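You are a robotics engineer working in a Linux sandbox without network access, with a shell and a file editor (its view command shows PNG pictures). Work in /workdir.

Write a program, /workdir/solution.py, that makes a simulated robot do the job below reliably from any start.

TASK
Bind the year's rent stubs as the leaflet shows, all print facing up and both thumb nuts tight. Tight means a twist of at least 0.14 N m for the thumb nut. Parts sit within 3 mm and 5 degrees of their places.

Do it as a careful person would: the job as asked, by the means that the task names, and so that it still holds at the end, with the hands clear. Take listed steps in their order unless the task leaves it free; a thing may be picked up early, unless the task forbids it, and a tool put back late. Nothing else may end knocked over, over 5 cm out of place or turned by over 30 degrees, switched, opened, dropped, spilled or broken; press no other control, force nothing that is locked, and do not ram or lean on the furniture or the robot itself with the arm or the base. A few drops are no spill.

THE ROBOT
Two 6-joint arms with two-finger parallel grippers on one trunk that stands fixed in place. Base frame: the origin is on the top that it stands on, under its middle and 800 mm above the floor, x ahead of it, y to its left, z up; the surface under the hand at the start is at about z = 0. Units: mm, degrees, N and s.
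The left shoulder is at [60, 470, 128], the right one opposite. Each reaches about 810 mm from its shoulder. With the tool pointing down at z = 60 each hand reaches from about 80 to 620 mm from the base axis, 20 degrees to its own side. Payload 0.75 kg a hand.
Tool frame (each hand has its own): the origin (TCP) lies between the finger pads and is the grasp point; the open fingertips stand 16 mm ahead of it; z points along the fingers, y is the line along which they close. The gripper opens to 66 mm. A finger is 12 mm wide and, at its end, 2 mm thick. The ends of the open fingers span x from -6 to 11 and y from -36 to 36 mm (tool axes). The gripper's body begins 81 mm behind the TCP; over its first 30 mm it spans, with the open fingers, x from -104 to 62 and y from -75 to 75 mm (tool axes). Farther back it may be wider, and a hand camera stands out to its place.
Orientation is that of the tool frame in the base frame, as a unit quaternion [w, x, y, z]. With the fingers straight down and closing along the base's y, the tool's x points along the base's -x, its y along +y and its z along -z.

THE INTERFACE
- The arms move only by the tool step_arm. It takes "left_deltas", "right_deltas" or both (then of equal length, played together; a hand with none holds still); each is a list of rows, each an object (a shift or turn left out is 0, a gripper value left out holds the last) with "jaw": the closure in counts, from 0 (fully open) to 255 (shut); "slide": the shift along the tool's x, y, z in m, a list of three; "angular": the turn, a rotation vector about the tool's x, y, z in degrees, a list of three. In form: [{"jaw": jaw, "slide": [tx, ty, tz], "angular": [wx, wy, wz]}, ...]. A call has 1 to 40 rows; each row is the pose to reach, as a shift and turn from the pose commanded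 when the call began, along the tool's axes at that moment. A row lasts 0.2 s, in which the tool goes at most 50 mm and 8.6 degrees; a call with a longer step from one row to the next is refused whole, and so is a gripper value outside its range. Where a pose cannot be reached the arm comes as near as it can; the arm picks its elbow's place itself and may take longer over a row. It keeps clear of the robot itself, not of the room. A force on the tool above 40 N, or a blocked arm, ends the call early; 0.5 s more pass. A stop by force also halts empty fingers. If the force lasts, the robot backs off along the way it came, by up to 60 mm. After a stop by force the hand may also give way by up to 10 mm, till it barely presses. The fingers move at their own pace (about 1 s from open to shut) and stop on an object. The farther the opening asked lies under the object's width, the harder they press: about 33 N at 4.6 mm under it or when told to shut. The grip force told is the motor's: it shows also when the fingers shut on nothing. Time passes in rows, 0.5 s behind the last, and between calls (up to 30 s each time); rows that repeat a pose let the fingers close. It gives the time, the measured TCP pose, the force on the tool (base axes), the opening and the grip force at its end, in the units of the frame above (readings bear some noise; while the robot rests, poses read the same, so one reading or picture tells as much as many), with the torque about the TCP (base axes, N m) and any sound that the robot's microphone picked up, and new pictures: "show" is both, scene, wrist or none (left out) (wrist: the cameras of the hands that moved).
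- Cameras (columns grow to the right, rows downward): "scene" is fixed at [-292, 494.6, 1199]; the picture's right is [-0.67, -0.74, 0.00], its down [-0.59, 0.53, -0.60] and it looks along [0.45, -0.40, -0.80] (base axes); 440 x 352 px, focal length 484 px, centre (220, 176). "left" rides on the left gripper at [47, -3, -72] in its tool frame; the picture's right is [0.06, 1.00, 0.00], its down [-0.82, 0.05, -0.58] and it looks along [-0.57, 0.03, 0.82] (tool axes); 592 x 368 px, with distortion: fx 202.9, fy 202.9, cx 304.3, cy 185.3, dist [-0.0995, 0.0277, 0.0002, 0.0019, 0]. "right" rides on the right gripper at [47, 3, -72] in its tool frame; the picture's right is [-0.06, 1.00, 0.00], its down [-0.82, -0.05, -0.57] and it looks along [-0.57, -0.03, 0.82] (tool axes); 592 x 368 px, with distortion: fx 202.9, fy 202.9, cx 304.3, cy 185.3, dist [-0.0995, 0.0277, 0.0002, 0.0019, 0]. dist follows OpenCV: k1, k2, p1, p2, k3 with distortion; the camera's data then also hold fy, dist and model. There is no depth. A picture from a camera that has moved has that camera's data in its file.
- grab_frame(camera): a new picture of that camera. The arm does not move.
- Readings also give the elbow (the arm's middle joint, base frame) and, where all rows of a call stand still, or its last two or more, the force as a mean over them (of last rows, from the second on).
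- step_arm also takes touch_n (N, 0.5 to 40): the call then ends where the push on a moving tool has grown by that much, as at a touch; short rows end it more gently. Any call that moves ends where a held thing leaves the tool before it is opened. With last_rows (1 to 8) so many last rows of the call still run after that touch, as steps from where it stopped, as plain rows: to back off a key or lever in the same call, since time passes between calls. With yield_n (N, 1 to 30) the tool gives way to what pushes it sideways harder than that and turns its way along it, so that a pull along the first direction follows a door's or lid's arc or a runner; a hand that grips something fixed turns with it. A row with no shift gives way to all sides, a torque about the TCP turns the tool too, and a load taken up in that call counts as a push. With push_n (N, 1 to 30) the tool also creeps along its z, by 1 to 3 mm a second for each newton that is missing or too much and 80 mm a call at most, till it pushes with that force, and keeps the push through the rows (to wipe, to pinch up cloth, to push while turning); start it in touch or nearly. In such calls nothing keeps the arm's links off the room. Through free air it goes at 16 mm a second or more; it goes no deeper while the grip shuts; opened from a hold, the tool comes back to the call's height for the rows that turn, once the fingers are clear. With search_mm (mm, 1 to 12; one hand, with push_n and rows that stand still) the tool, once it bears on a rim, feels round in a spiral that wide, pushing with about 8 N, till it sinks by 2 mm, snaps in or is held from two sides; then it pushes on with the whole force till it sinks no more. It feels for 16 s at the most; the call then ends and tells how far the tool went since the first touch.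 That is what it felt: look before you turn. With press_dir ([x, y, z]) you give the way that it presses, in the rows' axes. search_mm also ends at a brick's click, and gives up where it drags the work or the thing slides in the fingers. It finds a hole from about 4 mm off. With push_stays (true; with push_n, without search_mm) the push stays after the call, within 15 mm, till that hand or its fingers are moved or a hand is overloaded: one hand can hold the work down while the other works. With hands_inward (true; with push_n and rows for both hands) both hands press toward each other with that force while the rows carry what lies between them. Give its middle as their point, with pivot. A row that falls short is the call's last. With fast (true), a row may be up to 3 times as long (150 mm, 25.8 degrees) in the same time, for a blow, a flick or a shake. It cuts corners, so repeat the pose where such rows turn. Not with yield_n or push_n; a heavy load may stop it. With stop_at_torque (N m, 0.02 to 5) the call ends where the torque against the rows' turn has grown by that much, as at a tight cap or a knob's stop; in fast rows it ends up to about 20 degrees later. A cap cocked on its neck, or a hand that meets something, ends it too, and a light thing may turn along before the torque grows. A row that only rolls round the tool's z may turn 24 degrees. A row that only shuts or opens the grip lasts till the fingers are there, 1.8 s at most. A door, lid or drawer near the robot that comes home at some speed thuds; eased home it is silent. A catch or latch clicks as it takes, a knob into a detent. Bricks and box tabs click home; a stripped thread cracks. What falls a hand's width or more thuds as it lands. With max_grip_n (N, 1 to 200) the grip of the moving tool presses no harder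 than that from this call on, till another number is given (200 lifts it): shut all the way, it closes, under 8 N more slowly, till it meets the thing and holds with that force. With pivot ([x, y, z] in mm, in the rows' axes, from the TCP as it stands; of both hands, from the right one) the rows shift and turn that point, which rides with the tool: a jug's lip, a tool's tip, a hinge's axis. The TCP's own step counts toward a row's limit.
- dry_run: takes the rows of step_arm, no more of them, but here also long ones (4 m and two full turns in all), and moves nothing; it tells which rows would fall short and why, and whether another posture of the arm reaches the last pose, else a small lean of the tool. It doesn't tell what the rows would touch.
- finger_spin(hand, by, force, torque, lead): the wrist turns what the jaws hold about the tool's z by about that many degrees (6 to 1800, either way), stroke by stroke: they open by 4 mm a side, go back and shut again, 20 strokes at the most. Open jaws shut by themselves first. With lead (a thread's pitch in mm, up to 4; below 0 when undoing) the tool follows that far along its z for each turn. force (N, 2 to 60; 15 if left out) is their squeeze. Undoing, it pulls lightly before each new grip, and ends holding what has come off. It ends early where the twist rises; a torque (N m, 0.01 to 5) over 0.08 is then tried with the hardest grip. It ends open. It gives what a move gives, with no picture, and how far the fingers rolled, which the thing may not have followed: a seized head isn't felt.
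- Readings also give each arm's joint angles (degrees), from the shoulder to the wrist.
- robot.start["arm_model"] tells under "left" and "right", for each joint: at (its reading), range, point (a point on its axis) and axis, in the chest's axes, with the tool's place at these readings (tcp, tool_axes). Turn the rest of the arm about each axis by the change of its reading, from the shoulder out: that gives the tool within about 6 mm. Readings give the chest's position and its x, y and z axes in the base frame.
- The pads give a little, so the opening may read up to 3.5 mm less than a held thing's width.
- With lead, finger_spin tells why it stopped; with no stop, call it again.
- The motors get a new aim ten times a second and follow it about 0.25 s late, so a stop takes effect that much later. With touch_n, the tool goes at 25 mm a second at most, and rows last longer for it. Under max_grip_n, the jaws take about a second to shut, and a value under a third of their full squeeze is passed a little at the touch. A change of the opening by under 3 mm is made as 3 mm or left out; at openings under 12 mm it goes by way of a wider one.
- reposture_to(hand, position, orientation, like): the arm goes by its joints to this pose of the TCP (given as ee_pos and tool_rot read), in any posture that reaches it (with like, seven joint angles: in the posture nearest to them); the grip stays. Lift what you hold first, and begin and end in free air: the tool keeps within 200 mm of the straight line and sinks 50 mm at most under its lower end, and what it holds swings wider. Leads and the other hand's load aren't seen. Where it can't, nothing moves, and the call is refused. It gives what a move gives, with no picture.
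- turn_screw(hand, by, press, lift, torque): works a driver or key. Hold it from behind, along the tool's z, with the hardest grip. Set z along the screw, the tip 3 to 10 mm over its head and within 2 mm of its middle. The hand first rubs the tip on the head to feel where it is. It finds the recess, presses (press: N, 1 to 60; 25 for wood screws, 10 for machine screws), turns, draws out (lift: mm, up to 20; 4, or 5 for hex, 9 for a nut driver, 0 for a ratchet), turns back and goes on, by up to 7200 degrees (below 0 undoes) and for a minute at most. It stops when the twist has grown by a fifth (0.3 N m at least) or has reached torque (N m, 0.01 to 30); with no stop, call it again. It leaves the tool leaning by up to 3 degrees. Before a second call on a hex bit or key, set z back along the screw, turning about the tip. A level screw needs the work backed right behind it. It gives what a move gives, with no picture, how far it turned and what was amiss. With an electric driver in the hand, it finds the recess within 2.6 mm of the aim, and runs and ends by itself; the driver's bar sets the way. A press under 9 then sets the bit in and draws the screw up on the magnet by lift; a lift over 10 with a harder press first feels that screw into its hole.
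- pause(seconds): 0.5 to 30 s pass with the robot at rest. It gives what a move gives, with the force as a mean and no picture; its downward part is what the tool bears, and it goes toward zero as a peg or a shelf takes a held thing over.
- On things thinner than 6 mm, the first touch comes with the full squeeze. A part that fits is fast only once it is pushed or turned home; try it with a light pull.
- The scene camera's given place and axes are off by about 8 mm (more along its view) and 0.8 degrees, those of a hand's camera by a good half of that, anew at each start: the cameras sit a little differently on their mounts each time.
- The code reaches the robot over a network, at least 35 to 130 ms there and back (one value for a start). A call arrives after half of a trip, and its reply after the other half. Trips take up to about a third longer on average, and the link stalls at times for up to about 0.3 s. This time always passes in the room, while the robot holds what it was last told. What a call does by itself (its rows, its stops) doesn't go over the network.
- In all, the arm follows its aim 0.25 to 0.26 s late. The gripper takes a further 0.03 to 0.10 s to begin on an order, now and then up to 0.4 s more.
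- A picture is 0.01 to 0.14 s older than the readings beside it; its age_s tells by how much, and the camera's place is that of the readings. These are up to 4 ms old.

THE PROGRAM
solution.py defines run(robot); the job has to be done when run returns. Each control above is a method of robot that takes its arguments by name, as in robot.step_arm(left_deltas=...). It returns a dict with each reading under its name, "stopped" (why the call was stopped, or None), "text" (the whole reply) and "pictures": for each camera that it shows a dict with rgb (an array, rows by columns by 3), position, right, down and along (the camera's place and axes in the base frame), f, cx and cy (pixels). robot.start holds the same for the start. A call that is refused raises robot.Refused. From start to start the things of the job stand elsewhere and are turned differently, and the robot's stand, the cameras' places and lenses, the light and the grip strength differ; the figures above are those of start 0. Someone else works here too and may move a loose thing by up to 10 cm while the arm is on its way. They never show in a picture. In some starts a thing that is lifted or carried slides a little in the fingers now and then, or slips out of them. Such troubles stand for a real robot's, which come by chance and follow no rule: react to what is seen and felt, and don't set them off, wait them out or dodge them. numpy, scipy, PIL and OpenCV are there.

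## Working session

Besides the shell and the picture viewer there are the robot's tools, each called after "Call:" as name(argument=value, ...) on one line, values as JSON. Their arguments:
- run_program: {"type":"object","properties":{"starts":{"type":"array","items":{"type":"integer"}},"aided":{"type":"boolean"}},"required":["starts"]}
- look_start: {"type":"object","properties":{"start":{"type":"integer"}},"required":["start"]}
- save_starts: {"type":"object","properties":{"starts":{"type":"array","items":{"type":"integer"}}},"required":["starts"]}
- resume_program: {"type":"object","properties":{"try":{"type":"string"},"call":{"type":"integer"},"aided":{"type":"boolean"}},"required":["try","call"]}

Start 0 reads:
time_s: 0.0
left_ee_pos: [338.9, 97.1, 261.6]
left_tool_rot: [-0.008, 0.004, 1.0, 0.011]
left_force: [-0.2, 0.1, 0.6]
left_ft_torque: [-0.02, 0.0, -0.01]
left_width: 65.9
left_finger_force: 0.1
left_joint angles: [53.2, 25.8, 0.0, 46.9, 0.0, 108.7, 52.7]
left_elbow: [169.9, 321.8, 372.0]
right_ee_pos: [320.3, -147.8, 256.4]
right_tool_rot: [-0.007, -0.003, 1.0, -0.009]
right_force: [0.1, 0.0, -0.1]
right_ft_torque: [0.04, -0.01, -0.03]
right_width: 65.9
right_finger_force: 0.1
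right_joint angles: [51.1, 12.5, 0.0, 68.4, 0.0, 100.5, 50.7]
right_elbow: [136.8, -373.9, 408.0]
chest position: [-0.0, 0.0, 128.0]
chest axes: [[1.0, -0.0002, 0.0], [0.0002, 1.0, 0.0], [0.0, 0.0, 1.0]]
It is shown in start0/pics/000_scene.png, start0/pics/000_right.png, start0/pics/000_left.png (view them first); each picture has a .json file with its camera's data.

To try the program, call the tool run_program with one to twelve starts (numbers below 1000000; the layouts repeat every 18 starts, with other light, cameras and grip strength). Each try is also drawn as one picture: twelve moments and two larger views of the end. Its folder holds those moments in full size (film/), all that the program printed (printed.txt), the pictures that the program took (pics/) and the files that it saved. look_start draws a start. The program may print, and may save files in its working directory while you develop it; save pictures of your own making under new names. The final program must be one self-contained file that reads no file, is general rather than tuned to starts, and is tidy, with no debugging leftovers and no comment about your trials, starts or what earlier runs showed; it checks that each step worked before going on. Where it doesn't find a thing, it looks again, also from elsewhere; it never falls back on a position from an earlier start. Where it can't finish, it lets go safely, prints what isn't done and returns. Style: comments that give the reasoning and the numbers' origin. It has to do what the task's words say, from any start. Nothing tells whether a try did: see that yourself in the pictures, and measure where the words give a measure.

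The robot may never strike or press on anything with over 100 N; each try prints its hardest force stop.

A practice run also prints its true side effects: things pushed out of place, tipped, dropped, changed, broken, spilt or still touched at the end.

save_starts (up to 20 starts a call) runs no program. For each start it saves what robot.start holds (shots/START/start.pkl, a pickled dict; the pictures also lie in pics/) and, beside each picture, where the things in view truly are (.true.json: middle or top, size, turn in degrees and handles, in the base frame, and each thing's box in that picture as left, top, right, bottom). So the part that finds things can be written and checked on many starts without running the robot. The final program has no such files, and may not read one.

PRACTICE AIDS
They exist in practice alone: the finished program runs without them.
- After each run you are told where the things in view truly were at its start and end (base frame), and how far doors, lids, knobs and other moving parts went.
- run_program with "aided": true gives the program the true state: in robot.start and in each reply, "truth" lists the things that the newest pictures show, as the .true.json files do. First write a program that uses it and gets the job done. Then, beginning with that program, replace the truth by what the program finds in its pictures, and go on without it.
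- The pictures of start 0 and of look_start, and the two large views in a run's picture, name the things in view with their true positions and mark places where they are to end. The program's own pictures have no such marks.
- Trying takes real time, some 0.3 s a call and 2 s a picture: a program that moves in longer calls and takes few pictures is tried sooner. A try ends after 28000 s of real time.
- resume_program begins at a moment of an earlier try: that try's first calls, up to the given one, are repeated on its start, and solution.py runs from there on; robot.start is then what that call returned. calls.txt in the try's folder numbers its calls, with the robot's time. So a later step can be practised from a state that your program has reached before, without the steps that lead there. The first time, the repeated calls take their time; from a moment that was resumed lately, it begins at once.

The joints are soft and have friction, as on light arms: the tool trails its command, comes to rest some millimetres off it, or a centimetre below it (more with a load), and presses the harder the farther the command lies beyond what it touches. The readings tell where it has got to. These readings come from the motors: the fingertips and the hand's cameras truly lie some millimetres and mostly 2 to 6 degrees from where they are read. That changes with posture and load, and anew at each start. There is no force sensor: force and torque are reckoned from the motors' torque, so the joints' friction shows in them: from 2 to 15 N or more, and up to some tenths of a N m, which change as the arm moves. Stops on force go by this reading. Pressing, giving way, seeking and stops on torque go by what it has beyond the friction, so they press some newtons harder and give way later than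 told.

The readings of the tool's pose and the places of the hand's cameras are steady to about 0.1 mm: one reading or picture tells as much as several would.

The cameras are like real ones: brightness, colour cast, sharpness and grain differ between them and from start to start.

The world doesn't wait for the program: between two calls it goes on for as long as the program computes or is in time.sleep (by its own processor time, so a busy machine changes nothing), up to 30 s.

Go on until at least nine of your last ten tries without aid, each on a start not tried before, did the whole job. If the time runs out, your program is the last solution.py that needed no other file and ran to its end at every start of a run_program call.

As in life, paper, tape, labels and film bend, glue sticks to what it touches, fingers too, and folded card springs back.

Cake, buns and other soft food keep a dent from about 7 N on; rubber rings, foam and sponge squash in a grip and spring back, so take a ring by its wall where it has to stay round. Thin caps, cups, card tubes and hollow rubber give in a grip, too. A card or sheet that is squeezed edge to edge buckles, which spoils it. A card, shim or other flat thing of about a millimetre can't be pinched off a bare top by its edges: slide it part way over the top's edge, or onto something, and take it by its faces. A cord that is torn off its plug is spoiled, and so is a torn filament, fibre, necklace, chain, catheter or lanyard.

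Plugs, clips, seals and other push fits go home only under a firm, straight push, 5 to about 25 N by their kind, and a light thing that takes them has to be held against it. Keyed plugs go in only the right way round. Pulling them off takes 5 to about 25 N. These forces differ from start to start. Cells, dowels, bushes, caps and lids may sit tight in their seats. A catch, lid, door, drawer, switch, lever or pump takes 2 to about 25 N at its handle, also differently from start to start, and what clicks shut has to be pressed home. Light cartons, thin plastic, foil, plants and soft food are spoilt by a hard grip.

```bash
cd /workdir; ls -laR . | head -50; cat start0/pics/*.json; nproc; python3 -c "import cv2, scipy, numpy; print(cv2.__version__, scipy.__version__, numpy.__version__)"
```

```text
.:
total 16
drwxr-xr-x  4 agent agent 4096 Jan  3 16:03 .
drwxr-xr-x 22 root  root  4096 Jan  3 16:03 ..
drwxr-xr-x  2 agent agent 4096 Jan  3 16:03 pics
drwxr-xr-x  3 agent agent 4096 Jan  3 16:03 start0

./pics:
total 8
drwxr-xr-x 2 agent agent 4096 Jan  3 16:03 .
drwxr-xr-x 4 agent agent 4096 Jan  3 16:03 ..

./start0:
total 12
drwxr-xr-x 3 agent agent 4096 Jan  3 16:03 .
drwxr-xr-x 4 agent agent 4096 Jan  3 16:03 ..
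drwxr-xr-x 2 agent agent 4096 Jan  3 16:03 pics

./start0/pics:
total 1008
drwxr-xr-x 2 agent agent   4096 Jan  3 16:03 .
drwxr-xr-x 3 agent agent   4096 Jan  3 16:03 ..
-rw-r--r-- 1 agent agent    271 Jan  1  1970 000_left.json
-rw-r--r-- 1 agent agent 344450 Jan  1  1970 000_left.png
-rw-r--r-- 1 agent agent    275 Jan  1  1970 000_right.json
-rw-r--r-- 1 agent agent 347021 Jan  1  1970 000_right.png
-rw-r--r-- 1 agent agent    198 Jan  1  1970 000_scene.json
-rw-r--r-- 1 agent agent 312744 Jan  1  1970 000_scene.png
{"position": [292.8, 92.6, 333.3], "right": [-0.0498, 0.9985, 0.0222], "down": [0.825, 0.0286, 0.5644], "along": [0.5629, 0.0464, -0.8252], "f": 202.9, "cx": 304.3, "cy": 185.3, "fy": 202.9, "dist": [-0.0995, 0.0277, 0.0002, 0.0019, 0], "model": "radial", "age_s": 0.049}{"position": [274.1, -144.4, 328.4], "right": [0.0563, 0.9983, -0.0177], "down": [0.8245, -0.0366, 0.5645], "along": [0.563, -0.0464, -0.8252], "f": 202.9, "cx": 304.3, "cy": 185.3, "fy": 202.9, "dist": [-0.0995, 0.0277, 0.0002, 0.0019, 0], "model": "radial", "age_s": 0.044}{"position": [-292.0, 494.6, 1199.0], "right": [-0.6703, -0.7421, 0.0], "down": [-0.5921, 0.5348, -0.6029], "along": [0.4474, -0.4041, -0.7979], "f": 483.6, "cx": 220.0, "cy": 176.0, "age_s": 0.119}2
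4.12.0 1.16.1 2.3.5
```

View /workdir/start0/pics/000_scene.png

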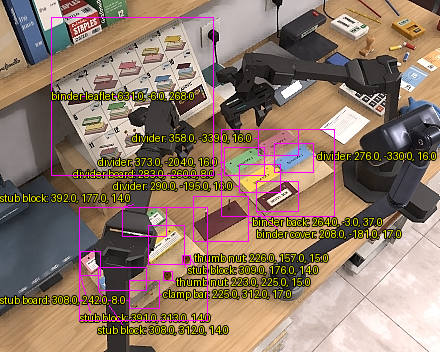

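View /workdir/start0/pics/000_right.png

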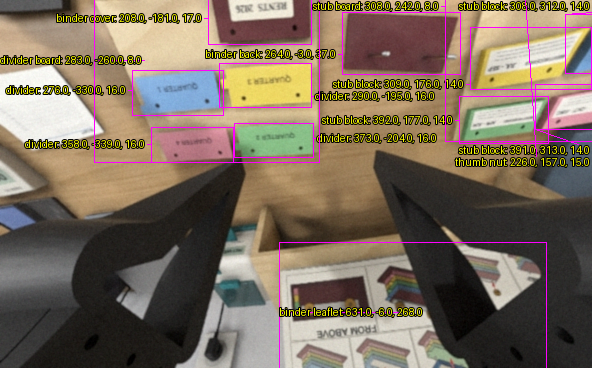

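View /workdir/start0/pics/000_left.png

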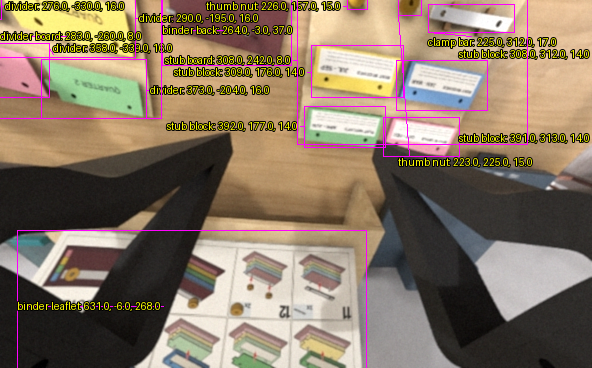

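Call:
save_starts(starts=[0,1,2,3,4,5,6,7,8,9,10,11,12,13,14,15,16,17])

```text
shots/0: start.pkl, pics/000_scene.true.json, pics/000_right.true.json, pics/000_left.true.json
shots/1: start.pkl, pics/000_scene.true.json, pics/000_right.true.json, pics/000_left.true.json
shots/2: start.pkl, pics/000_scene.true.json, pics/000_right.true.json, pics/000_left.true.json
shots/3: start.pkl, pics/000_scene.true.json, pics/000_right.true.json, pics/000_left.true.json
shots/4: start.pkl, pics/000_scene.true.json, pics/000_right.true.json, pics/000_left.true.json
shots/5: start.pkl, pics/000_scene.true.json, pics/000_right.true.json, pics/000_left.true.json
shots/6: start.pkl, pics/000_scene.true.json, pics/000_right.true.json, pics/000_left.true.json
shots/7: start.pkl, pics/000_scene.true.json, pics/000_right.true.json, pics/000_left.true.json
shots/8: start.pkl, pics/000_scene.true.json, pics/000_right.true.json, pics/000_left.true.json
shots/9: start.pkl, pics/000_scene.true.json, pics/000_right.true.json, pics/000_left.true.json
shots/10: start.pkl, pics/000_scene.true.json, pics/000_right.true.json, pics/000_left.true.json
shots/11: start.pkl, pics/000_scene.true.json, pics/000_right.true.json, pics/000_left.true.json
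shots/12: start.pkl, pics/000_scene.true.json, pics/000_right.true.json, pics/000_left.true.json
shots/13: start.pkl, pics/000_scene.true.json, pics/000_right.true.json, pics/000_left.true.json
shots/14: start.pkl, pics/000_scene.true.json, pics/000_right.true.json, pics/000_left.true.json
shots/15: start.pkl, pics/000_scene.true.json, pics/000_right.true.json, pics/000_left.true.json
shots/16: start.pkl, pics/000_scene.true.json, pics/000_right.true.json, pics/000_left.true.json
shots/17: start.pkl, pics/000_scene.true.json, pics/000_right.true.json, pics/000_left.true.json
```

Call:
look_start(start=1)

```text
time_s: 0.0
left_ee_pos: [327.0, 133.4, 223.2]
left_tool_rot: [-0.007, 0.003, 1.0, 0.01]
left_force: [-0.3, 0.6, 0.7]
left_ft_torque: [-0.02, 0.0, -0.01]
left_width: 65.9
left_finger_force: 0.1
left_joint angles: [51.6, 15.0, 0.0, 71.1, 0.0, 95.3, 51.2]
left_elbow: [143.8, 363.9, 401.9]
right_ee_pos: [319.7, -150.4, 269.1]
right_tool_rot: [-0.006, -0.003, 1.0, -0.009]
right_force: [-0.4, 0.3, -1.4]
right_ft_torque: [0.04, -0.02, -0.04]
right_width: 65.9
right_finger_force: 0.1
right_joint angles: [51.0, 12.4, 0.0, 66.0, -0.1, 103.0, 50.6]
right_elbow: [136.8, -374.8, 408.0]
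chest position: [0.1, 0.1, 127.9]
chest axes: [[1.0, 0.0, 0.0], [0.0, 1.0, 0.0], [0.0, 0.0, 1.0]]
pictures: runs/002_start1/pics/000_scene.png, runs/002_start1/pics/000_right.png, runs/002_start1/pics/000_left.png
```

```bash
cd /workdir; ls shots/0 shots/0/pics; cat shots/0/pics/000_scene.true.json; echo; python3 -c "
import pickle
d=pickle.load(open('shots/0/start.pkl','rb'))
for k,v in d.items():
    if k=='pictures':
        for c,p in v.items(): print(c,{a:(b if a!='rgb' else b.shape) for a,b in p.items()})
    else: print(k,':',v)
"
```

```text
shots/0:
pics
start.pkl

shots/0/pics:
000_left.json
000_left.png
000_left.true.json
000_right.json
000_right.png
000_right.true.json
000_scene.json
000_scene.png
000_scene.true.json
{"time_s": 0.0, "things": [{"name": "binder back", "centre": [264.0, -3.0, 37.0], "size": [150.0, 68.0, 75.0], "yaw": -99.0, "tilt": 0, "foot_top_z": [0.0, 75.0], "box": [193, 196, 248, 241]}, {"name": "stub block", "centre": [391.0, 313.0, 14.0], "size": [120.0, 52.0, 11.0], "yaw": -89.0, "tilt": 0, "foot_top_z": [8.0, 19.0], "box": [80, 251, 100, 275]}, {"name": "divider", "centre": [358.0, -339.0, 16.0], "size": [129.0, 52.0, 2.0], "yaw": -96.0, "tilt": 0, "foot_top_z": [15.0, 17.0], "box": [258, 129, 298, 155]}, {"name": "stub block", "centre": [309.0, 176.0, 14.0], "size": [120.0, 52.0, 11.0], "yaw": -89.0, "tilt": 0, "foot_top_z": [8.0, 19.0], "box": [148, 225, 184, 264]}, {"name": "divider", "centre": [290.0, -195.0, 16.0], "size": [129.0, 52.0, 2.0], "yaw": -96.0, "tilt": 0, "foot_top_z": [15.0, 17.0], "box": [239, 164, 280, 192]}, {"name": "stub block", "centre": [392.0, 177.0, 14.0], "size": [120.0, 52.0, 11.0], "yaw": -89.0, "tilt": 0, "foot_top_z": [8.0, 19.0], "box": [122, 207, 166, 236]}, {"name": "divider", "centre": [373.0, -204.0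, 16.0], "size": [129.0, 52.0, 2.0], "yaw": -96.0, "tilt": 0, "foot_top_z": [15.0, 17.0], "box": [224, 147, 264, 175]}, {"name": "stub block", "centre": [308.0, 312.0, 14.0], "size": [120.0, 52.0, 11.0], "yaw": -89.0, "tilt": 0, "foot_top_z": [8.0, 19.0], "box": [98, 267, 146, 290]}, {"name": "divider", "centre": [276.0, -330.0, 16.0], "size": [129.0, 52.0, 2.0], "yaw": -96.0, "tilt": 0, "foot_top_z": [15.0, 17.0], "box": [274, 143, 313, 172]}, {"name": "binder cover", "centre": [208.0, -181.0, 17.0], "size": [120.0, 52.0, 3.0], "yaw": -96.0, "tilt": 0, "foot_top_z": [15.0, 18.0], "box": [256, 181, 298, 211]}, {"name": "clamp bar", "centre": [225.0, 312.0, 17.0], "size": [112.0, 14.0, 4.0], "yaw": -89.0, "tilt": 0, "foot_top_z": [15.0, 19.0], "box": [129, 280, 159, 308]}, {"name": "thumb nut", "centre": [223.0, 225.0, 15.0], "size": [22.0, 22.0, 14.0], "yaw": 172.0, "tilt": 0, "foot_top_z": [8.0, 22.0], "box": [163, 271, 172, 280]}, {"name": "thumb nut", "centre": [226.0, 157.0, 15.0], "size": [22.0, 22.0, 14.0], "yaw": -89.0, "tilt": 0, "foot_top_z": [8.0, 22.0], "box": [182, 255, 190, 264]}, {"name": "divider board", "centre": [283.0, -260.0, 8.0], "size": [280.0, 222.0, 15.0], "yaw": -96.0, "tilt": 0, "foot_top_z": [0.0, 15.0], "box": [221, 129, 334, 216]}, {"name": "stub board", "centre": [308.0, 242.0, 8.0], "size": [275.0, 222.0, 15.0], "yaw": -89.0, "tilt": 0, "foot_top_z": [0.0, 15.0], "box": [79, 207, 207, 320]}, {"name": "binder leaflet", "centre": [631.0, -6.0, 268.0], "size": [420.0, 193.0, 265.0], "yaw": -89.0, "tilt": 0, "foot_top_z": [135.0, 400.0], "box": [51, 17, 213, 175]}]}
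stopped : None
text : time_s: 0.0
left_ee_pos: [338.9, 97.1, 261.6]
left_tool_rot: [-0.008, 0.004, 1.0, 0.011]
left_force: [-0.2, 0.1, 0.6]
left_ft_torque: [-0.02, 0.0, -0.01]
left_width: 65.9
left_finger_force: 0.1
left_joint angles: [53.2, 25.8, 0.0, 46.9, 0.0, 108.7, 52.7]
left_elbow: [169.9, 321.8, 372.0]
right_ee_pos: [320.3, -147.8, 256.4]
right_tool_rot: [-0.007, -0.003, 1.0, -0.009]
right_force: [0.1, 0.0, -0.1]
right_ft_torque: [0.04, -0.01, -0.03]
right_width: 65.9
right_finger_force: 0.1
right_joint angles: [51.1, 12.5, 0.0, 68.4, 0.0, 100.5, 50.7]
right_elbow: [136.8, -373.9, 408.0]
chest position: [-0.0, 0.0, 128.0]
chest axes: [[1.0, -0.0002, 0.0], [0.0002, 1.0, 0.0], [0.0, 0.0, 1.0]]
time_s : 0.0
left_ee_pos : [338.9, 97.1, 261.6]
left_tool_rot : [-0.008, 0.004, 1.0, 0.011]
left_force : [-0.2, 0.1, 0.6]
left_ft_torque : [-0.02, 0.0, -0.01]
left_width : 65.9
left_finger_force : 0.1
left_joint angles : [53.2, 25.8, 0.0, 46.9, 0.0, 108.7, 52.7]
left_elbow : [169.9, 321.8, 372.0]
right_ee_pos : [320.3, -147.8, 256.4]
right_tool_rot : [-0.007, -0.003, 1.0, -0.009]
right_force : [0.1, 0.0, -0.1]
right_ft_torque : [0.04, -0.01, -0.03]
right_width : 65.9
right_finger_force : 0.1
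right_joint angles : [51.1, 12.5, 0.0, 68.4, 0.0, 100.5, 50.7]
right_elbow : [136.8, -373.9, 408.0]
chest position : [-0.0, 0.0, 128.0]
chest axes : [[1.0, -0.0002, 0.0], [0.0002, 1.0, 0.0], [0.0, 0.0, 1.0]]
scene {'position': array([-292. ,  494.6, 1199. ]), 'right': array([-0.6703, -0.7421,  0.    ]), 'down': array([-0.5921,  0.5348, -0.6029]), 'along': array([ 0.4474, -0.4041, -0.7979]), 'f': 483.6, 'cx': 220.0, 'cy': 176.0, 'age_s': 0.119, 'rgb': (352, 440, 3)}
right {'position': array([ 274.1, -144.4,  328.4]), 'right': array([ 0.0563,  0.9983, -0.0177]), 'down': array([ 0.8245, -0.0366,  0.5645]), 'along': array([ 0.563 , -0.0464, -0.8252]), 'f': 202.9, 'cx': 304.3, 'cy': 185.3, 'fy': 202.9, 'dist': array([-0.0995,  0.0277,  0.0002,  0.0019,  0.    ]), 'model': 'radial', 'age_s': 0.044, 'rgb': (368, 592, 3)}
left {'position': array([292.8,  92.6, 333.3]), 'right': array([-0.0498,  0.9985,  0.0222]), 'down': array([0.825 , 0.0286, 0.5644]), 'along': array([ 0.5629,  0.0464, -0.8252]), 'f': 202.9, 'cx': 304.3, 'cy': 185.3, 'fy': 202.9, 'dist': array([-0.0995,  0.0277,  0.0002,  0.0019,  0.    ]), 'model': 'radial', 'age_s': 0.049, 'rgb': (368, 592, 3)}
arm_model : {'left': {'at': [53.18, 25.81, 0.0, 46.94, 0.03, 108.73, 52.69], 'range': [[-175.0, 175.0], [-104.0, 70.0], [0.0, 0.0], [2.0, 178.0], [-175.0, 175.0], [-105.0, 126.0], [-175.0, 175.0]], 'point': [[60.0, 470.0, -48.0], [60.0, 470.0, 0.0], [60.0, 470.0, 0.0], [170.4, 322.5, 244.2], [284.9, 169.6, 303.5], [342.1, 93.2, 333.2], [340.4, 95.3, 228.5]], 'axis': [[0.0, 0.0, -1.0], [0.8005, 0.5993, 0.0], [0.0, 0.0, 0.0], [0.8005, 0.5993, 0.0], [-0.5723, 0.7645, -0.2966], [0.8006, 0.5992, -0.0005], [0.0158, -0.0203, 0.9997]], 'slides': [False, False, False, False, False, False, False], 'tcp': [339.0, 97.2, 133.5], 'tool_axes':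 [[-0.9999, 0.0077, 0.0152], [0.008, 0.9998, 0.0202], [-0.015, 0.0203, -0.9997]]}, 'right': {'at': [51.05, 12.47, 0.0, 68.35, 0.05, 100.52, 50.7], 'range': [[-175.0, 175.0], [-104.0, 70.0], [0.0, 0.0], [2.0, 178.0], [-175.0, 175.0], [-105.0, 126.0], [-175.0, 175.0]], 'point': [[60.0, -470.0, -48.0], [60.0, -470.0, 0.0], [60.0, -470.0, 0.0], [137.3, -374.4, 280.1], [261.4, -220.9, 312.0], [323.4, -144.1, 328.0], [321.8, -145.9, 223.3]], 'axis': [[0.0, 0.0, 1.0], [-0.7777, 0.6286, 0.0], [0.0, 0.0, 0.0], [-0.7777, 0.6286, 0.0], [0.6205, 0.7678, 0.1595], [-0.7778, 0.6285, 0.0008], [-0.0154, -0.0177, -0.9997]], 'slides': [False, False, False, False, False, False, False], 'tcp': [320.4, -147.6, 128.3], 'tool_axes': [[-0.9999, -0.0054, 0.0147], [-0.0057, 0.9998, -0.0176], [-0.0146, -0.0177, -0.9997]]}}
```

```bash
cd /workdir; python3 -c "
from PIL import Image
ims=[Image.open(f'shots/{i}/pics/000_scene.png') for i in range(18)]
W,H=ims[0].size
for k in range(2):
    m=Image.new('RGB',(W*3,H*3))
    for i in range(9): m.paste(ims[k*9+i],((i%3)*W,(i//3)*H))
    m.save(f'pics/scenes{k}.png')
"
```

```text
(no output)
```

View /workdir/pics/scenes0.png

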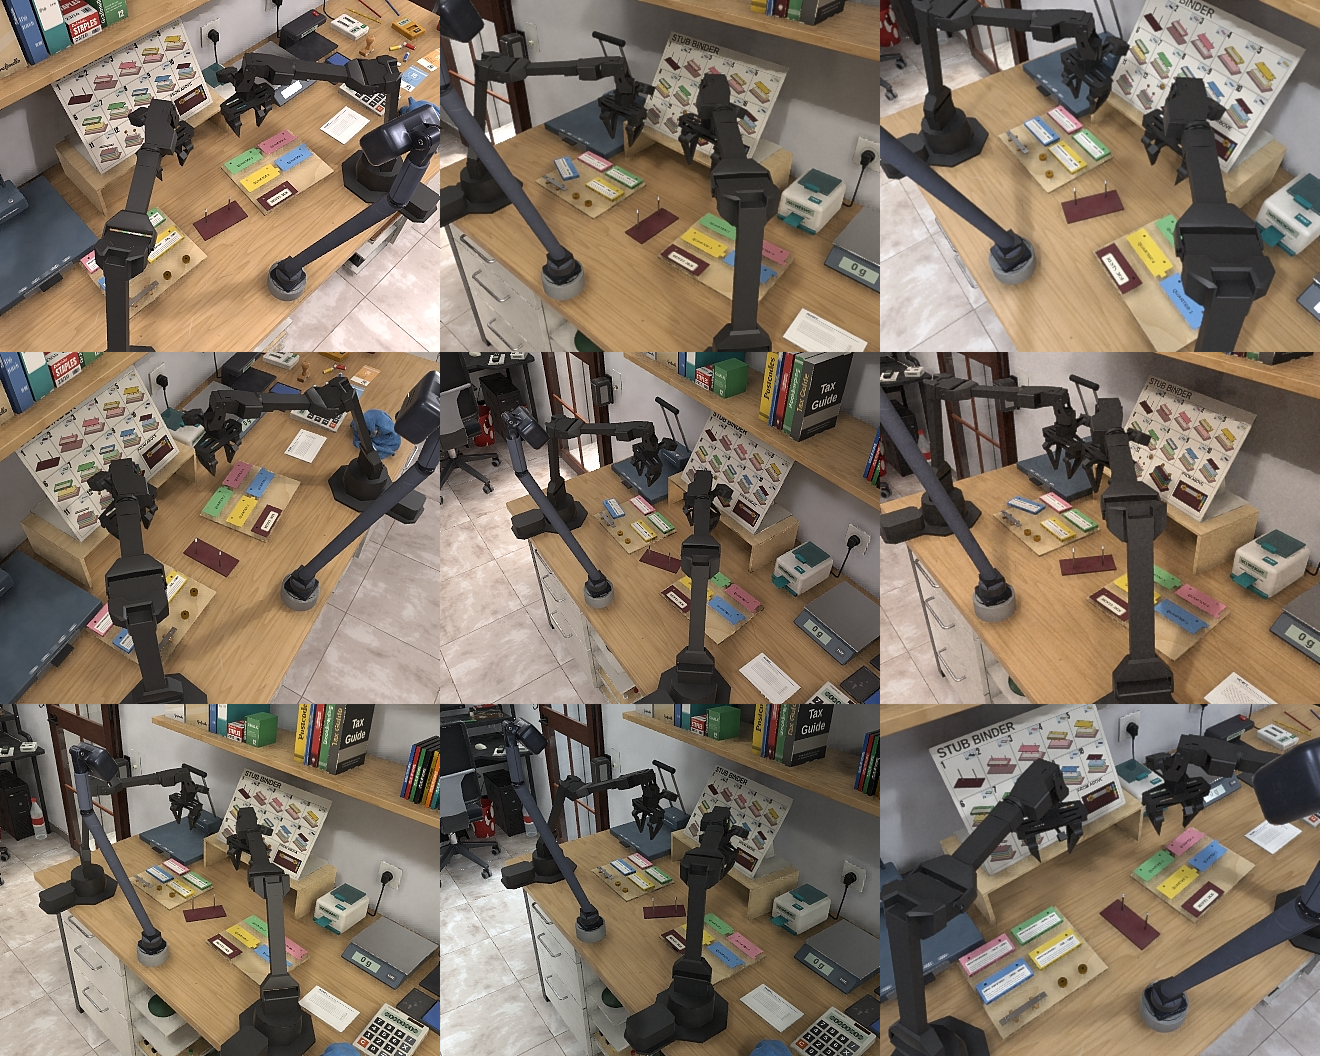

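View /workdir/pics/scenes1.png

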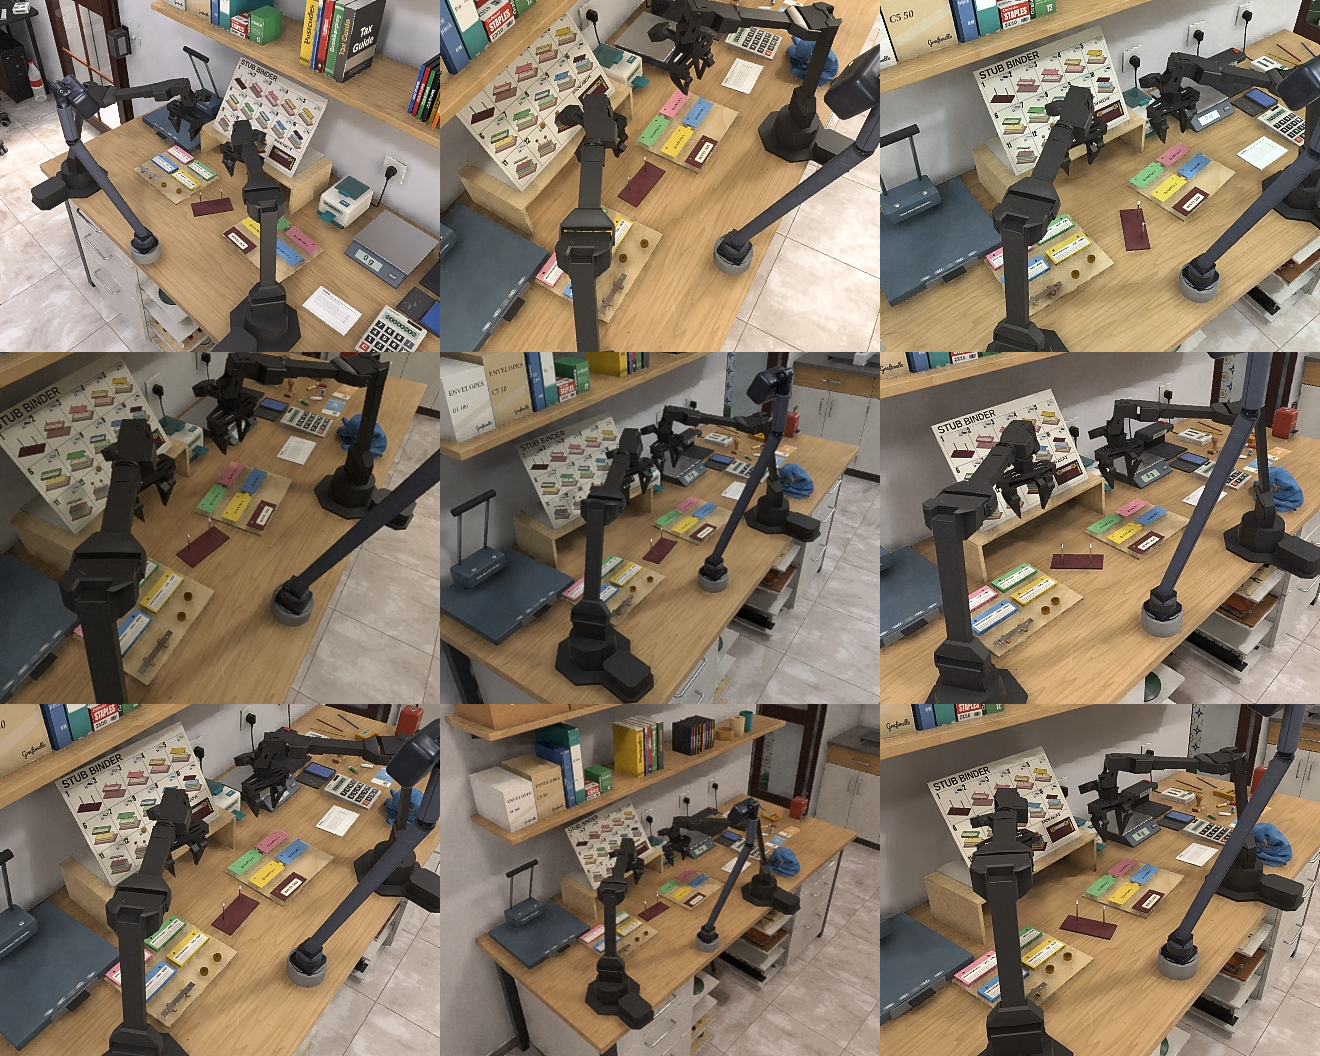

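```bash
cd /workdir; python3 -c "
import json
for i in range(18):
    t=json.load(open(f'shots/{i}/pics/000_scene.true.json'))['things']
    print('---',i)
    print('; '.join(f\"{x['name'].split()[-1]} {int(x['centre'][0])},{int(x['centre'][1])},{int(x['centre'][2])} y{int(x['yaw'])}\" + (' '+'x'.join(str(int(s)) for s in x['size']) if i<4 or x['name'] in ('binder back',) else '') for x in t))
"
```

```text
--- 0
back 264,-3,37 y-99 150x68x75; block 391,313,14 y-89 120x52x11; divider 358,-339,16 y-96 129x52x2; block 309,176,14 y-89 120x52x11; divider 290,-195,16 y-96 129x52x2; block 392,177,14 y-89 120x52x11; divider 373,-204,16 y-96 129x52x2; block 308,312,14 y-89 120x52x11; divider 276,-330,16 y-96 129x52x2; cover 208,-181,17 y-96 120x52x3; bar 225,312,17 y-89 112x14x4; nut 223,225,15 y172 22x22x14; nut 226,157,15 y-89 22x22x14; board 283,-260,8 y-96 280x222x15; board 308,242,8 y-89 275x222x15; leaflet 631,-6,268 y-89 420x193x265
--- 1
back 304,-2,37 y0 150x68x75; block 390,352,14 y-87 120x52x11; divider 433,-292,16 y-85 129x52x2; block 313,212,14 y-87 120x52x11; divider 339,-163,16 y-85 129x52x2; block 396,216,14 y-87 120x52x11; divider 422,-156,16 y-85 129x52x2; block 300,388,14 y-111 120x52x11; divider 350,-298,16 y-85 129x52x2; cover 256,-165,17 y-85 120x52x3; bar 224,345,17 y-87 112x14x4; nut 229,245,15 y-87 22x22x14; nut 231,190,15 y-87 22x22x14; board 310,278,8 y-87 275x222x15; board 344,-228,8 y-85 280x222x15; leaflet 622,68,268 y-90 420x193x265
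--- 2
back 242,22,37 y-21 150x68x75; block 371,331,14 y-91 120x52x11; divider 322,-321,16 y-98 129x52x2; block 286,196,14 y-91 120x52x11; divider 259,-174,16 y-98 129x52x2; block 369,195,14 y-91 120x52x11; divider 341,-186,16 y-98 129x52x2; block 288,332,14 y-91 120x52x11; divider 240,-309,16 y-98 129x52x2; cover 177,-158,17 y-98 120x52x3; bar 205,333,17 y-91 112x14x4; nut 230,235,15 y99 22x22x14; nut 209,170,15 y115 22x22x14; board 287,262,8 y-91 275x222x15; board 250,-239,8 y-98 280x222x15; leaflet 571,37,268 y-88 420x193x265
--- 3
back 265,52,37 y5 150x68x75; block 347,363,14 y-84 120x52x11; divider 404,-258,16 y-79 129x52x2; block 280,218,14 y-84 120x52x11; divider 296,-140,16 y-79 129x52x2; block 362,228,14 y-84 120x52x11; divider 378,-124,16 y-79 129x52x2; block 264,354,14 y-84 120x52x11; divider 322,-274,16 y-79 129x52x2; cover 214,-152,17 y-79 120x52x3; bar 182,344,17 y-84 112x14x4; nut 193,245,15 y-84 22x22x14; nut 220,179,15 y3 22x22x14; board 272,284,8 y-84 275x222x15; board 309,-204,8 y-79 280x222x15; leaflet 603,101,268 y-85 420x193x265
--- 4
back 268,31,37 y122 150x68x75; block 370,341,14 y-87; divider 401,-276,16 y-81; block 293,201,14 y-87; divider 298,-154,16 y-81; block 376,205,14 y-87; divider 380,-141,16 y-81; block 261,387,14 y84; divider 319,-289,16 y-81; cover 215,-163,17 y-81; bar 204,334,17 y-87; nut 208,234,15 y-87; nut 211,179,15 y-87; board 308,-219,8 y-81; board 290,267,8 y-87; leaflet 618,66,268 y-87
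--- 5
back 281,8,37 y154 150x68x75; block 380,332,14 y-88; divider 416,-287,16 y-82; block 301,193,14 y-88; divider 315,-164,16 y-82; block 384,196,14 y-88; divider 397,-152,16 y-82; block 293,374,14 y-68; divider 334,-299,16 y-82; cover 232,-171,17 y-82; bar 214,326,17 y-88; nut 217,226,15 y-88; nut 224,184,15 y56; board 299,259,8 y-88; board 324,-229,8 y-82; leaflet 626,46,268 y-92
--- 6Traceback (most recent call last):
  File "<string>", line 6, in <module>
    print('; '.join(f"{x['name'].split()[-1]} {int(x['centre'][0])},{int(x['centre'][1])},{int(x['centre'][2])} y{int(x['yaw'])}" + (' '+'x'.join(str(int(s)) for s in x['size']) if i<4 or x['name'] in ('binder back',) else '') for x in t))
          ~~~~~~~~~^^^^^^^^^^^^^^^^^^^^^^^^^^^^^^^^^^^^^^^^^^^^^^^^^^^^^^^^^^^^^^^^^^^^^^^^^^^^^^^^^^^^^^^^^^^^^^^^^^^^^^^^^^^^^^^^^^^^^^^^^^^^^^^^^^^^^^^^^^^^^^^^^^^^^^^^^^^^^^^^^^^^^^^^^^^^^^^^^^^^^^^^^^^^^^^^^^^^^^^^^^^^^^^^^^^^^^^^^^^
  File "<string>", line 6, in <genexpr>
    print('; '.join(f"{x['name'].split()[-1]} {int(x['centre'][0])},{int(x['centre'][1])},{int(x['centre'][2])} y{int(x['yaw'])}" + (' '+'x'.join(str(int(s)) for s in x['size']) if i<4 or x['name'] in ('binder back',) else '') for x in t))
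                                                                                                                      ~^^^^^^^
KeyError: 'yaw'
```

```bash
cd /workdir; python3 -c "
import json
for i in range(6,18):
    t={}
    L=[]
    for c in ('scene','left','right'):
        for x in json.load(open(f'shots/{i}/pics/000_{c}.true.json'))['things']:
            k=(x['name'],tuple(x.get('centre',x.get('top',[0,0,0]))))
            if k not in t: t[k]=x; L.append(x)
    print('---',i)
    print('; '.join(f\"{x['name'].split()[-1]} {int(x['centre'][0])},{int(x['centre'][1])},{int(x['centre'][2])} y{x.get('yaw')}\" for x in L))
"; cat shots/6/pics/000_scene.true.json; cat shots/6/pics/000_left.json; cat shots/7/pics/000_left.json; cat shots/7/pics/000_scene.json
```

```text
--- 6
back 276,47,37 y-30.0; block 397,349,14 y-92.0; divider 346,-292,16 y-94.0; block 308,216,14 y-92.0; divider 273,-151,16 y-94.0; block 391,213,14 y-92.0; divider 356,-157,16 y-94.0; block 314,352,14 y-92.0; divider 263,-286,16 y-94.0; cover 191,-140,17 y-94.0; bar 231,356,17 y-92.0; board 311,282,8 y-92.0; board 268,-216,8 y-94.0; leaflet 623,36,268 y-91.0; lever 652,491,288 yNone; riser 604,37,68 y-91.0
--- 7
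back 273,-45,37 y150.0; block 388,295,14 y-90.0; divider 367,-361,16 y-90.0; block 305,159,14 y-90.0; divider 284,-225,16 y-90.0; block 388,159,14 y-90.0; divider 367,-225,16 y-90.0; block 305,295,14 y-90.0; divider 284,-361,16 y-90.0; cover 201,-220,17 y-90.0; bar 222,295,17 y-90.0; nut 222,195,15 y-90.0; nut 222,140,15 y-90.0; board 284,-290,8 y-90.0; button 571,-386,97 yNone; board 305,225,8 y-90.0
--- 8
back 232,-30,37 y-159.0; block 273,318,14 y-76.0; divider 426,-304,16 y-68.0; block 227,166,14 y-76.0; divider 299,-208,16 y-68.0; block 307,187,14 y-76.0; divider 376,-177,16 y-68.0; block 193,298,14 y-76.0; divider 349,-335,16 y-68.0; cover 220,-235,17 y-68.0; bar 112,277,17 y-76.0; nut 137,180,15 y-76.0; nut 151,127,15 y-76.0; leaflet 547,85,268 y-74.0; riser 529,80,68 y-74.0; board 323,-269,8 y-68.0
--- 9
back 309,-13,37 y-34.0; block 431,287,14 y-93.0; divider 398,-362,16 y-97.0; block 339,156,14 y-93.0; divider 332,-217,16 y-97.0; block 422,151,14 y-93.0; divider 415,-227,16 y-97.0; block 348,292,14 y-93.0; divider 316,-352,16 y-97.0; cover 250,-203,17 y-97.0; bar 265,297,17 y-93.0; nut 259,197,15 y-93.0; nut 275,128,15 y-120.0; board 324,-282,8 y-97.0; board 343,222,8 y-93.0; leaflet 621,-12,268 y-94.0
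--- 10
back 333,-50,37 y-88.0; block 352,281,14 y-83.0; divider 431,-364,16 y-84.0; block 285,136,14 y-83.0; divider 335,-237,16 y-84.0; block 368,146,14 y-83.0; divider 417,-229,16 y-84.0; block 269,271,14 y-83.0; divider 348,-373,16 y-84.0; cover 252,-241,17 y-84.0; bar 187,261,17 y-83.0; nut 225,173,15 y-113.0; nut 205,107,15 y-83.0; board 278,202,8 y-83.0; leaflet 616,19,268 y-85.0; riser 597,18,68 y-85.0
--- 11
back 244,16,37 y150.0; block 366,348,14 y-88.0; divider 414,-285,16 y-78.0; block 287,209,14 y-88.0; divider 305,-169,16 y-78.0; block 370,212,14 y-88.0; divider 386,-152,16 y-78.0; block 283,345,14 y-88.0; divider 332,-302,16 y-78.0; cover 223,-181,17 y-78.0; bar 200,343,17 y-88.0; nut 203,243,15 y-88.0; nut 220,181,15 y-40.0; board 285,275,8 y-88.0; leaflet 606,39,268 y-87.0; board 318,-233,8 y-78.0
--- 12
back 296,-22,37 y-96.0; block 345,306,14 y-83.0; divider 417,-321,16 y-79.0; block 278,161,14 y-83.0; divider 309,-204,16 y-79.0; block 361,171,14 y-83.0; divider 390,-187,16 y-79.0; block 262,297,14 y-83.0; divider 336,-337,16 y-79.0; cover 227,-216,17 y-79.0; bar 180,287,17 y-83.0; nut 192,187,15 y-83.0; nut 216,136,15 y-79.0; board 271,227,8 y-83.0; leaflet 617,33,268 y-81.0; board 322,-268,8 y-79.0
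--- 13
back 251,-20,37 y-76.0; block 296,315,14 y-82.0; divider 371,-332,16 y-86.0; block 233,169,14 y-82.0; divider 279,-202,16 y-86.0; block 316,181,14 y-82.0; divider 361,-196,16 y-86.0; block 214,303,14 y-82.0; divider 288,-338,16 y-86.0; cover 196,-203,17 y-86.0; bar 132,291,17 y-82.0; nut 163,210,15 y135.0; nut 154,138,15 y-82.0; leaflet 569,57,268 y-89.0; board 283,-267,8 y-86.0; board 224,234,8 y-82.0
--- 14
back 334,11,37 y49.0; block 351,329,14 y-81.0; divider 454,-307,16 y-80.0; block 290,182,14 y-81.0; divider 349,-187,16 y-80.0; block 372,195,14 y-81.0; divider 431,-173,16 y-80.0; block 269,316,14 y-81.0; divider 372,-321,16 y-80.0; cover 266,-196,17 y-80.0; bar 187,303,17 y-81.0; nut 203,204,15 y-81.0; nut 216,166,15 y-1.0; board 360,-251,8 y-80.0; board 280,247,8 y-81.0; leaflet 580,46,268 y-80.0
--- 15
back 263,-6,37 y-79.0; block 316,325,14 y-80.0; divider 404,-312,16 y-84.0; block 257,177,14 y-80.0; divider 308,-185,16 y-84.0; block 339,191,14 y-80.0; divider 391,-177,16 y-84.0; block 234,311,14 y-80.0; divider 322,-321,16 y-84.0; cover 225,-189,17 y-84.0; bar 152,297,17 y-80.0; nut 169,198,15 y-80.0; nut 178,144,15 y-80.0; board 315,-251,8 y-84.0; leaflet 581,52,268 y-85.0; board 246,242,8 y-80.0
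--- 16
back 328,12,37 y-89.0; block 378,320,14 y-86.0; divider 424,-304,16 y-84.0; block 305,178,14 y-86.0; divider 327,-177,16 y-84.0; block 387,184,14 y-86.0; divider 410,-169,16 y-84.0; block 295,314,14 y-86.0; divider 341,-313,16 y-84.0; cover 244,-181,17 y-84.0; bar 212,308,17 y-86.0; nut 219,208,15 y-86.0; nut 223,153,15 y-86.0; board 334,-242,8 y-84.0; board 300,244,8 y-86.0; leaflet 626,22,268 y-82.0
--- 17
back 279,20,37 y-160.0; block 362,331,14 y-88.0; divider 399,-296,16 y-82.0; block 285,191,14 y-88.0; divider 298,-173,16 y-82.0; block 368,195,14 y-88.0; divider 380,-162,16 y-82.0; block 280,327,14 y-88.0; divider 317,-308,16 y-82.0; cover 215,-181,17 y-82.0; bar 197,324,17 y-88.0; nut 226,226,15 y172.0; nut 225,163,15 y-99.0; board 283,257,8 y-88.0; board 307,-238,8 y-82.0; leaflet 583,18,268 y-87.0
{"time_s": 0.0, "things": [{"name": "binder back", "centre": [276.0, 47.0, 37.0], "size": [150.0, 68.0, 75.0], "yaw": -30.0, "tilt": 0, "foot_top_z": [0.0, 75.0], "box": [183, 190, 227, 219]}, {"name": "stub block", "centre": [397.0, 349.0, 14.0], "size": [120.0, 52.0, 11.0], "yaw": -92.0, "tilt": 0, "foot_top_z": [8.0, 19.0], "box": [162, 155, 190, 172]}, {"name": "divider", "centre": [346.0, -292.0, 16.0], "size": [129.0, 52.0, 2.0], "yaw": -94.0, "tilt": 0, "foot_top_z": [15.0, 17.0], "box": [285, 233, 308, 257]}, {"name": "stub block", "centre": [308.0, 216.0, 14.0], "size": [120.0, 52.0, 11.0], "yaw": -92.0, "tilt": 0, "foot_top_z": [8.0, 19.0], "box": [166, 175, 196, 195]}, {"name": "divider", "centre": [273.0, -151.0, 16.0], "size": [129.0, 52.0, 2.0], "yaw": -94.0, "tilt": 0, "foot_top_z": [15.0, 17.0], "box": [226, 220, 261, 244]}, {"name": "stub block", "centre": [391.0, 213.0, 14.0], "size": [120.0, 52.0, 11.0], "yaw": -92.0, "tilt": 0, "foot_top_z":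 [8.0, 19.0], "box": [182, 167, 212, 187]}, {"name": "divider", "centre": [356.0, -157.0, 16.0], "size": [129.0, 52.0, 2.0], "yaw": -94.0, "tilt": 0, "foot_top_z": [15.0, 17.0], "box": [244, 211, 268, 234]}, {"name": "stub block", "centre": [314.0, 352.0, 14.0], "size": [120.0, 52.0, 11.0], "yaw": -92.0, "tilt": 0, "foot_top_z": [8.0, 19.0], "box": [146, 161, 174, 180]}, {"name": "divider", "centre": [263.0, -286.0, 16.0], "size": [129.0, 52.0, 2.0], "yaw": -94.0, "tilt": 0, "foot_top_z": [15.0, 17.0], "box": [253, 240, 293, 263]}, {"name": "binder cover", "centre": [191.0, -140.0, 17.0], "size": [120.0, 52.0, 3.0], "yaw": -94.0, "tilt": 0, "foot_top_z": [15.0, 18.0], "box": [207, 230, 243, 255]}, {"name": "clamp bar", "centre": [231.0, 356.0, 17.0], "size": [112.0, 14.0, 4.0], "yaw": -92.0, "tilt": 0, "foot_top_z": [15.0, 19.0], "box": [133, 171, 153, 184]}, {"name": "stub board", "centre": [311.0, 282.0, 8.0], "size": [275.0, 222.0, 15.0], "yaw": -92.0, "tilt": 0, "foot_top_z": [0.0, 15.0], "box": [129, 160, 214, 207]}, {"name": "divider board", "centre": [268.0, -216.0, 8.0], "size": [280.0, 222.0, 15.0], "yaw": -94.0, "tilt": 0, "foot_top_z": [0.0, 15.0], "box": [205, 212, 311, 282]}, {"name": "binder leaflet", "centre": [623.0, 36.0, 268.0], "size": [420.0, 193.0, 265.0], "yaw": -91.0, "tilt": 0, "foot_top_z": [135.0, 400.0], "box": [216, 64, 333, 178]}, {"name": "punch lever", "centre": [652.0, 491.0, 288.0], "handles": [[636.0, 491.0, 333.0]], "moves": "turns", "axis": [-0.04, -1.0, 0.0], "pivot": [718.0, 488.0, 107.0], "now": -0.0, "shut_open": [0.0, 60.0], "box": [181, 59, 217, 114]}, {"name": "leaflet riser", "centre": [604.0, 37.0, 68.0], "size": [500.0, 220.0, 135.0], "yaw": -91.0, "tilt": 0, "foot_top_z": [0.0, 135.0], "box": [204, 129, 337, 217]}]}{"position":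 [377.1, 307.2, 295.6], "right": [-0.0559, 0.9983, 0.0108], "down": [0.8282, 0.0403, 0.5589], "along": [0.5575, 0.0402, -0.8291], "f": 202.9, "cx": 304.3, "cy": 185.3, "fy": 202.9, "dist": [-0.0995, 0.0277, 0.0002, 0.0019, 0], "model": "radial", "age_s": 0.038}{"position": [234.8, 61.0, 347.5], "right": [-0.0553, 0.9982, 0.0211], "down": [0.8244, 0.0337, 0.5651], "along": [0.5634, 0.0487, -0.8247], "f": 202.9, "cx": 304.3, "cy": 185.3, "fy": 202.9, "dist": [-0.0995, 0.0277, 0.0002, 0.0019, 0], "model": "radial", "age_s": 0.057}{"position": [-541.2, -1210.2, 1046.5], "right": [0.8202, -0.5721, 0.0], "down": [-0.3067, -0.4398, -0.8441], "along": [0.4829, 0.6924, -0.5361], "f": 483.6, "cx": 220.0, "cy": 176.0, "age_s": 0.095}
```

```bash
cd /workdir; python3 -c "
from PIL import Image
im=Image.open('shots/8/pics/000_scene.png').resize((1320,1056),Image.LANCZOS); im.save('pics/a.png')
ims=[Image.open(f'shots/{i}/pics/000_{c}.png') for i in (0,1,2) for c in ('left','right')]
W,H=ims[0].size
m=Image.new('RGB',(W*2,H*3))
for i in range(6): m.paste(ims[i].rotate(180),((i%2)*W,(i//2)*H))
m.save('pics/b.png')
"
```

```text
(no output)
```

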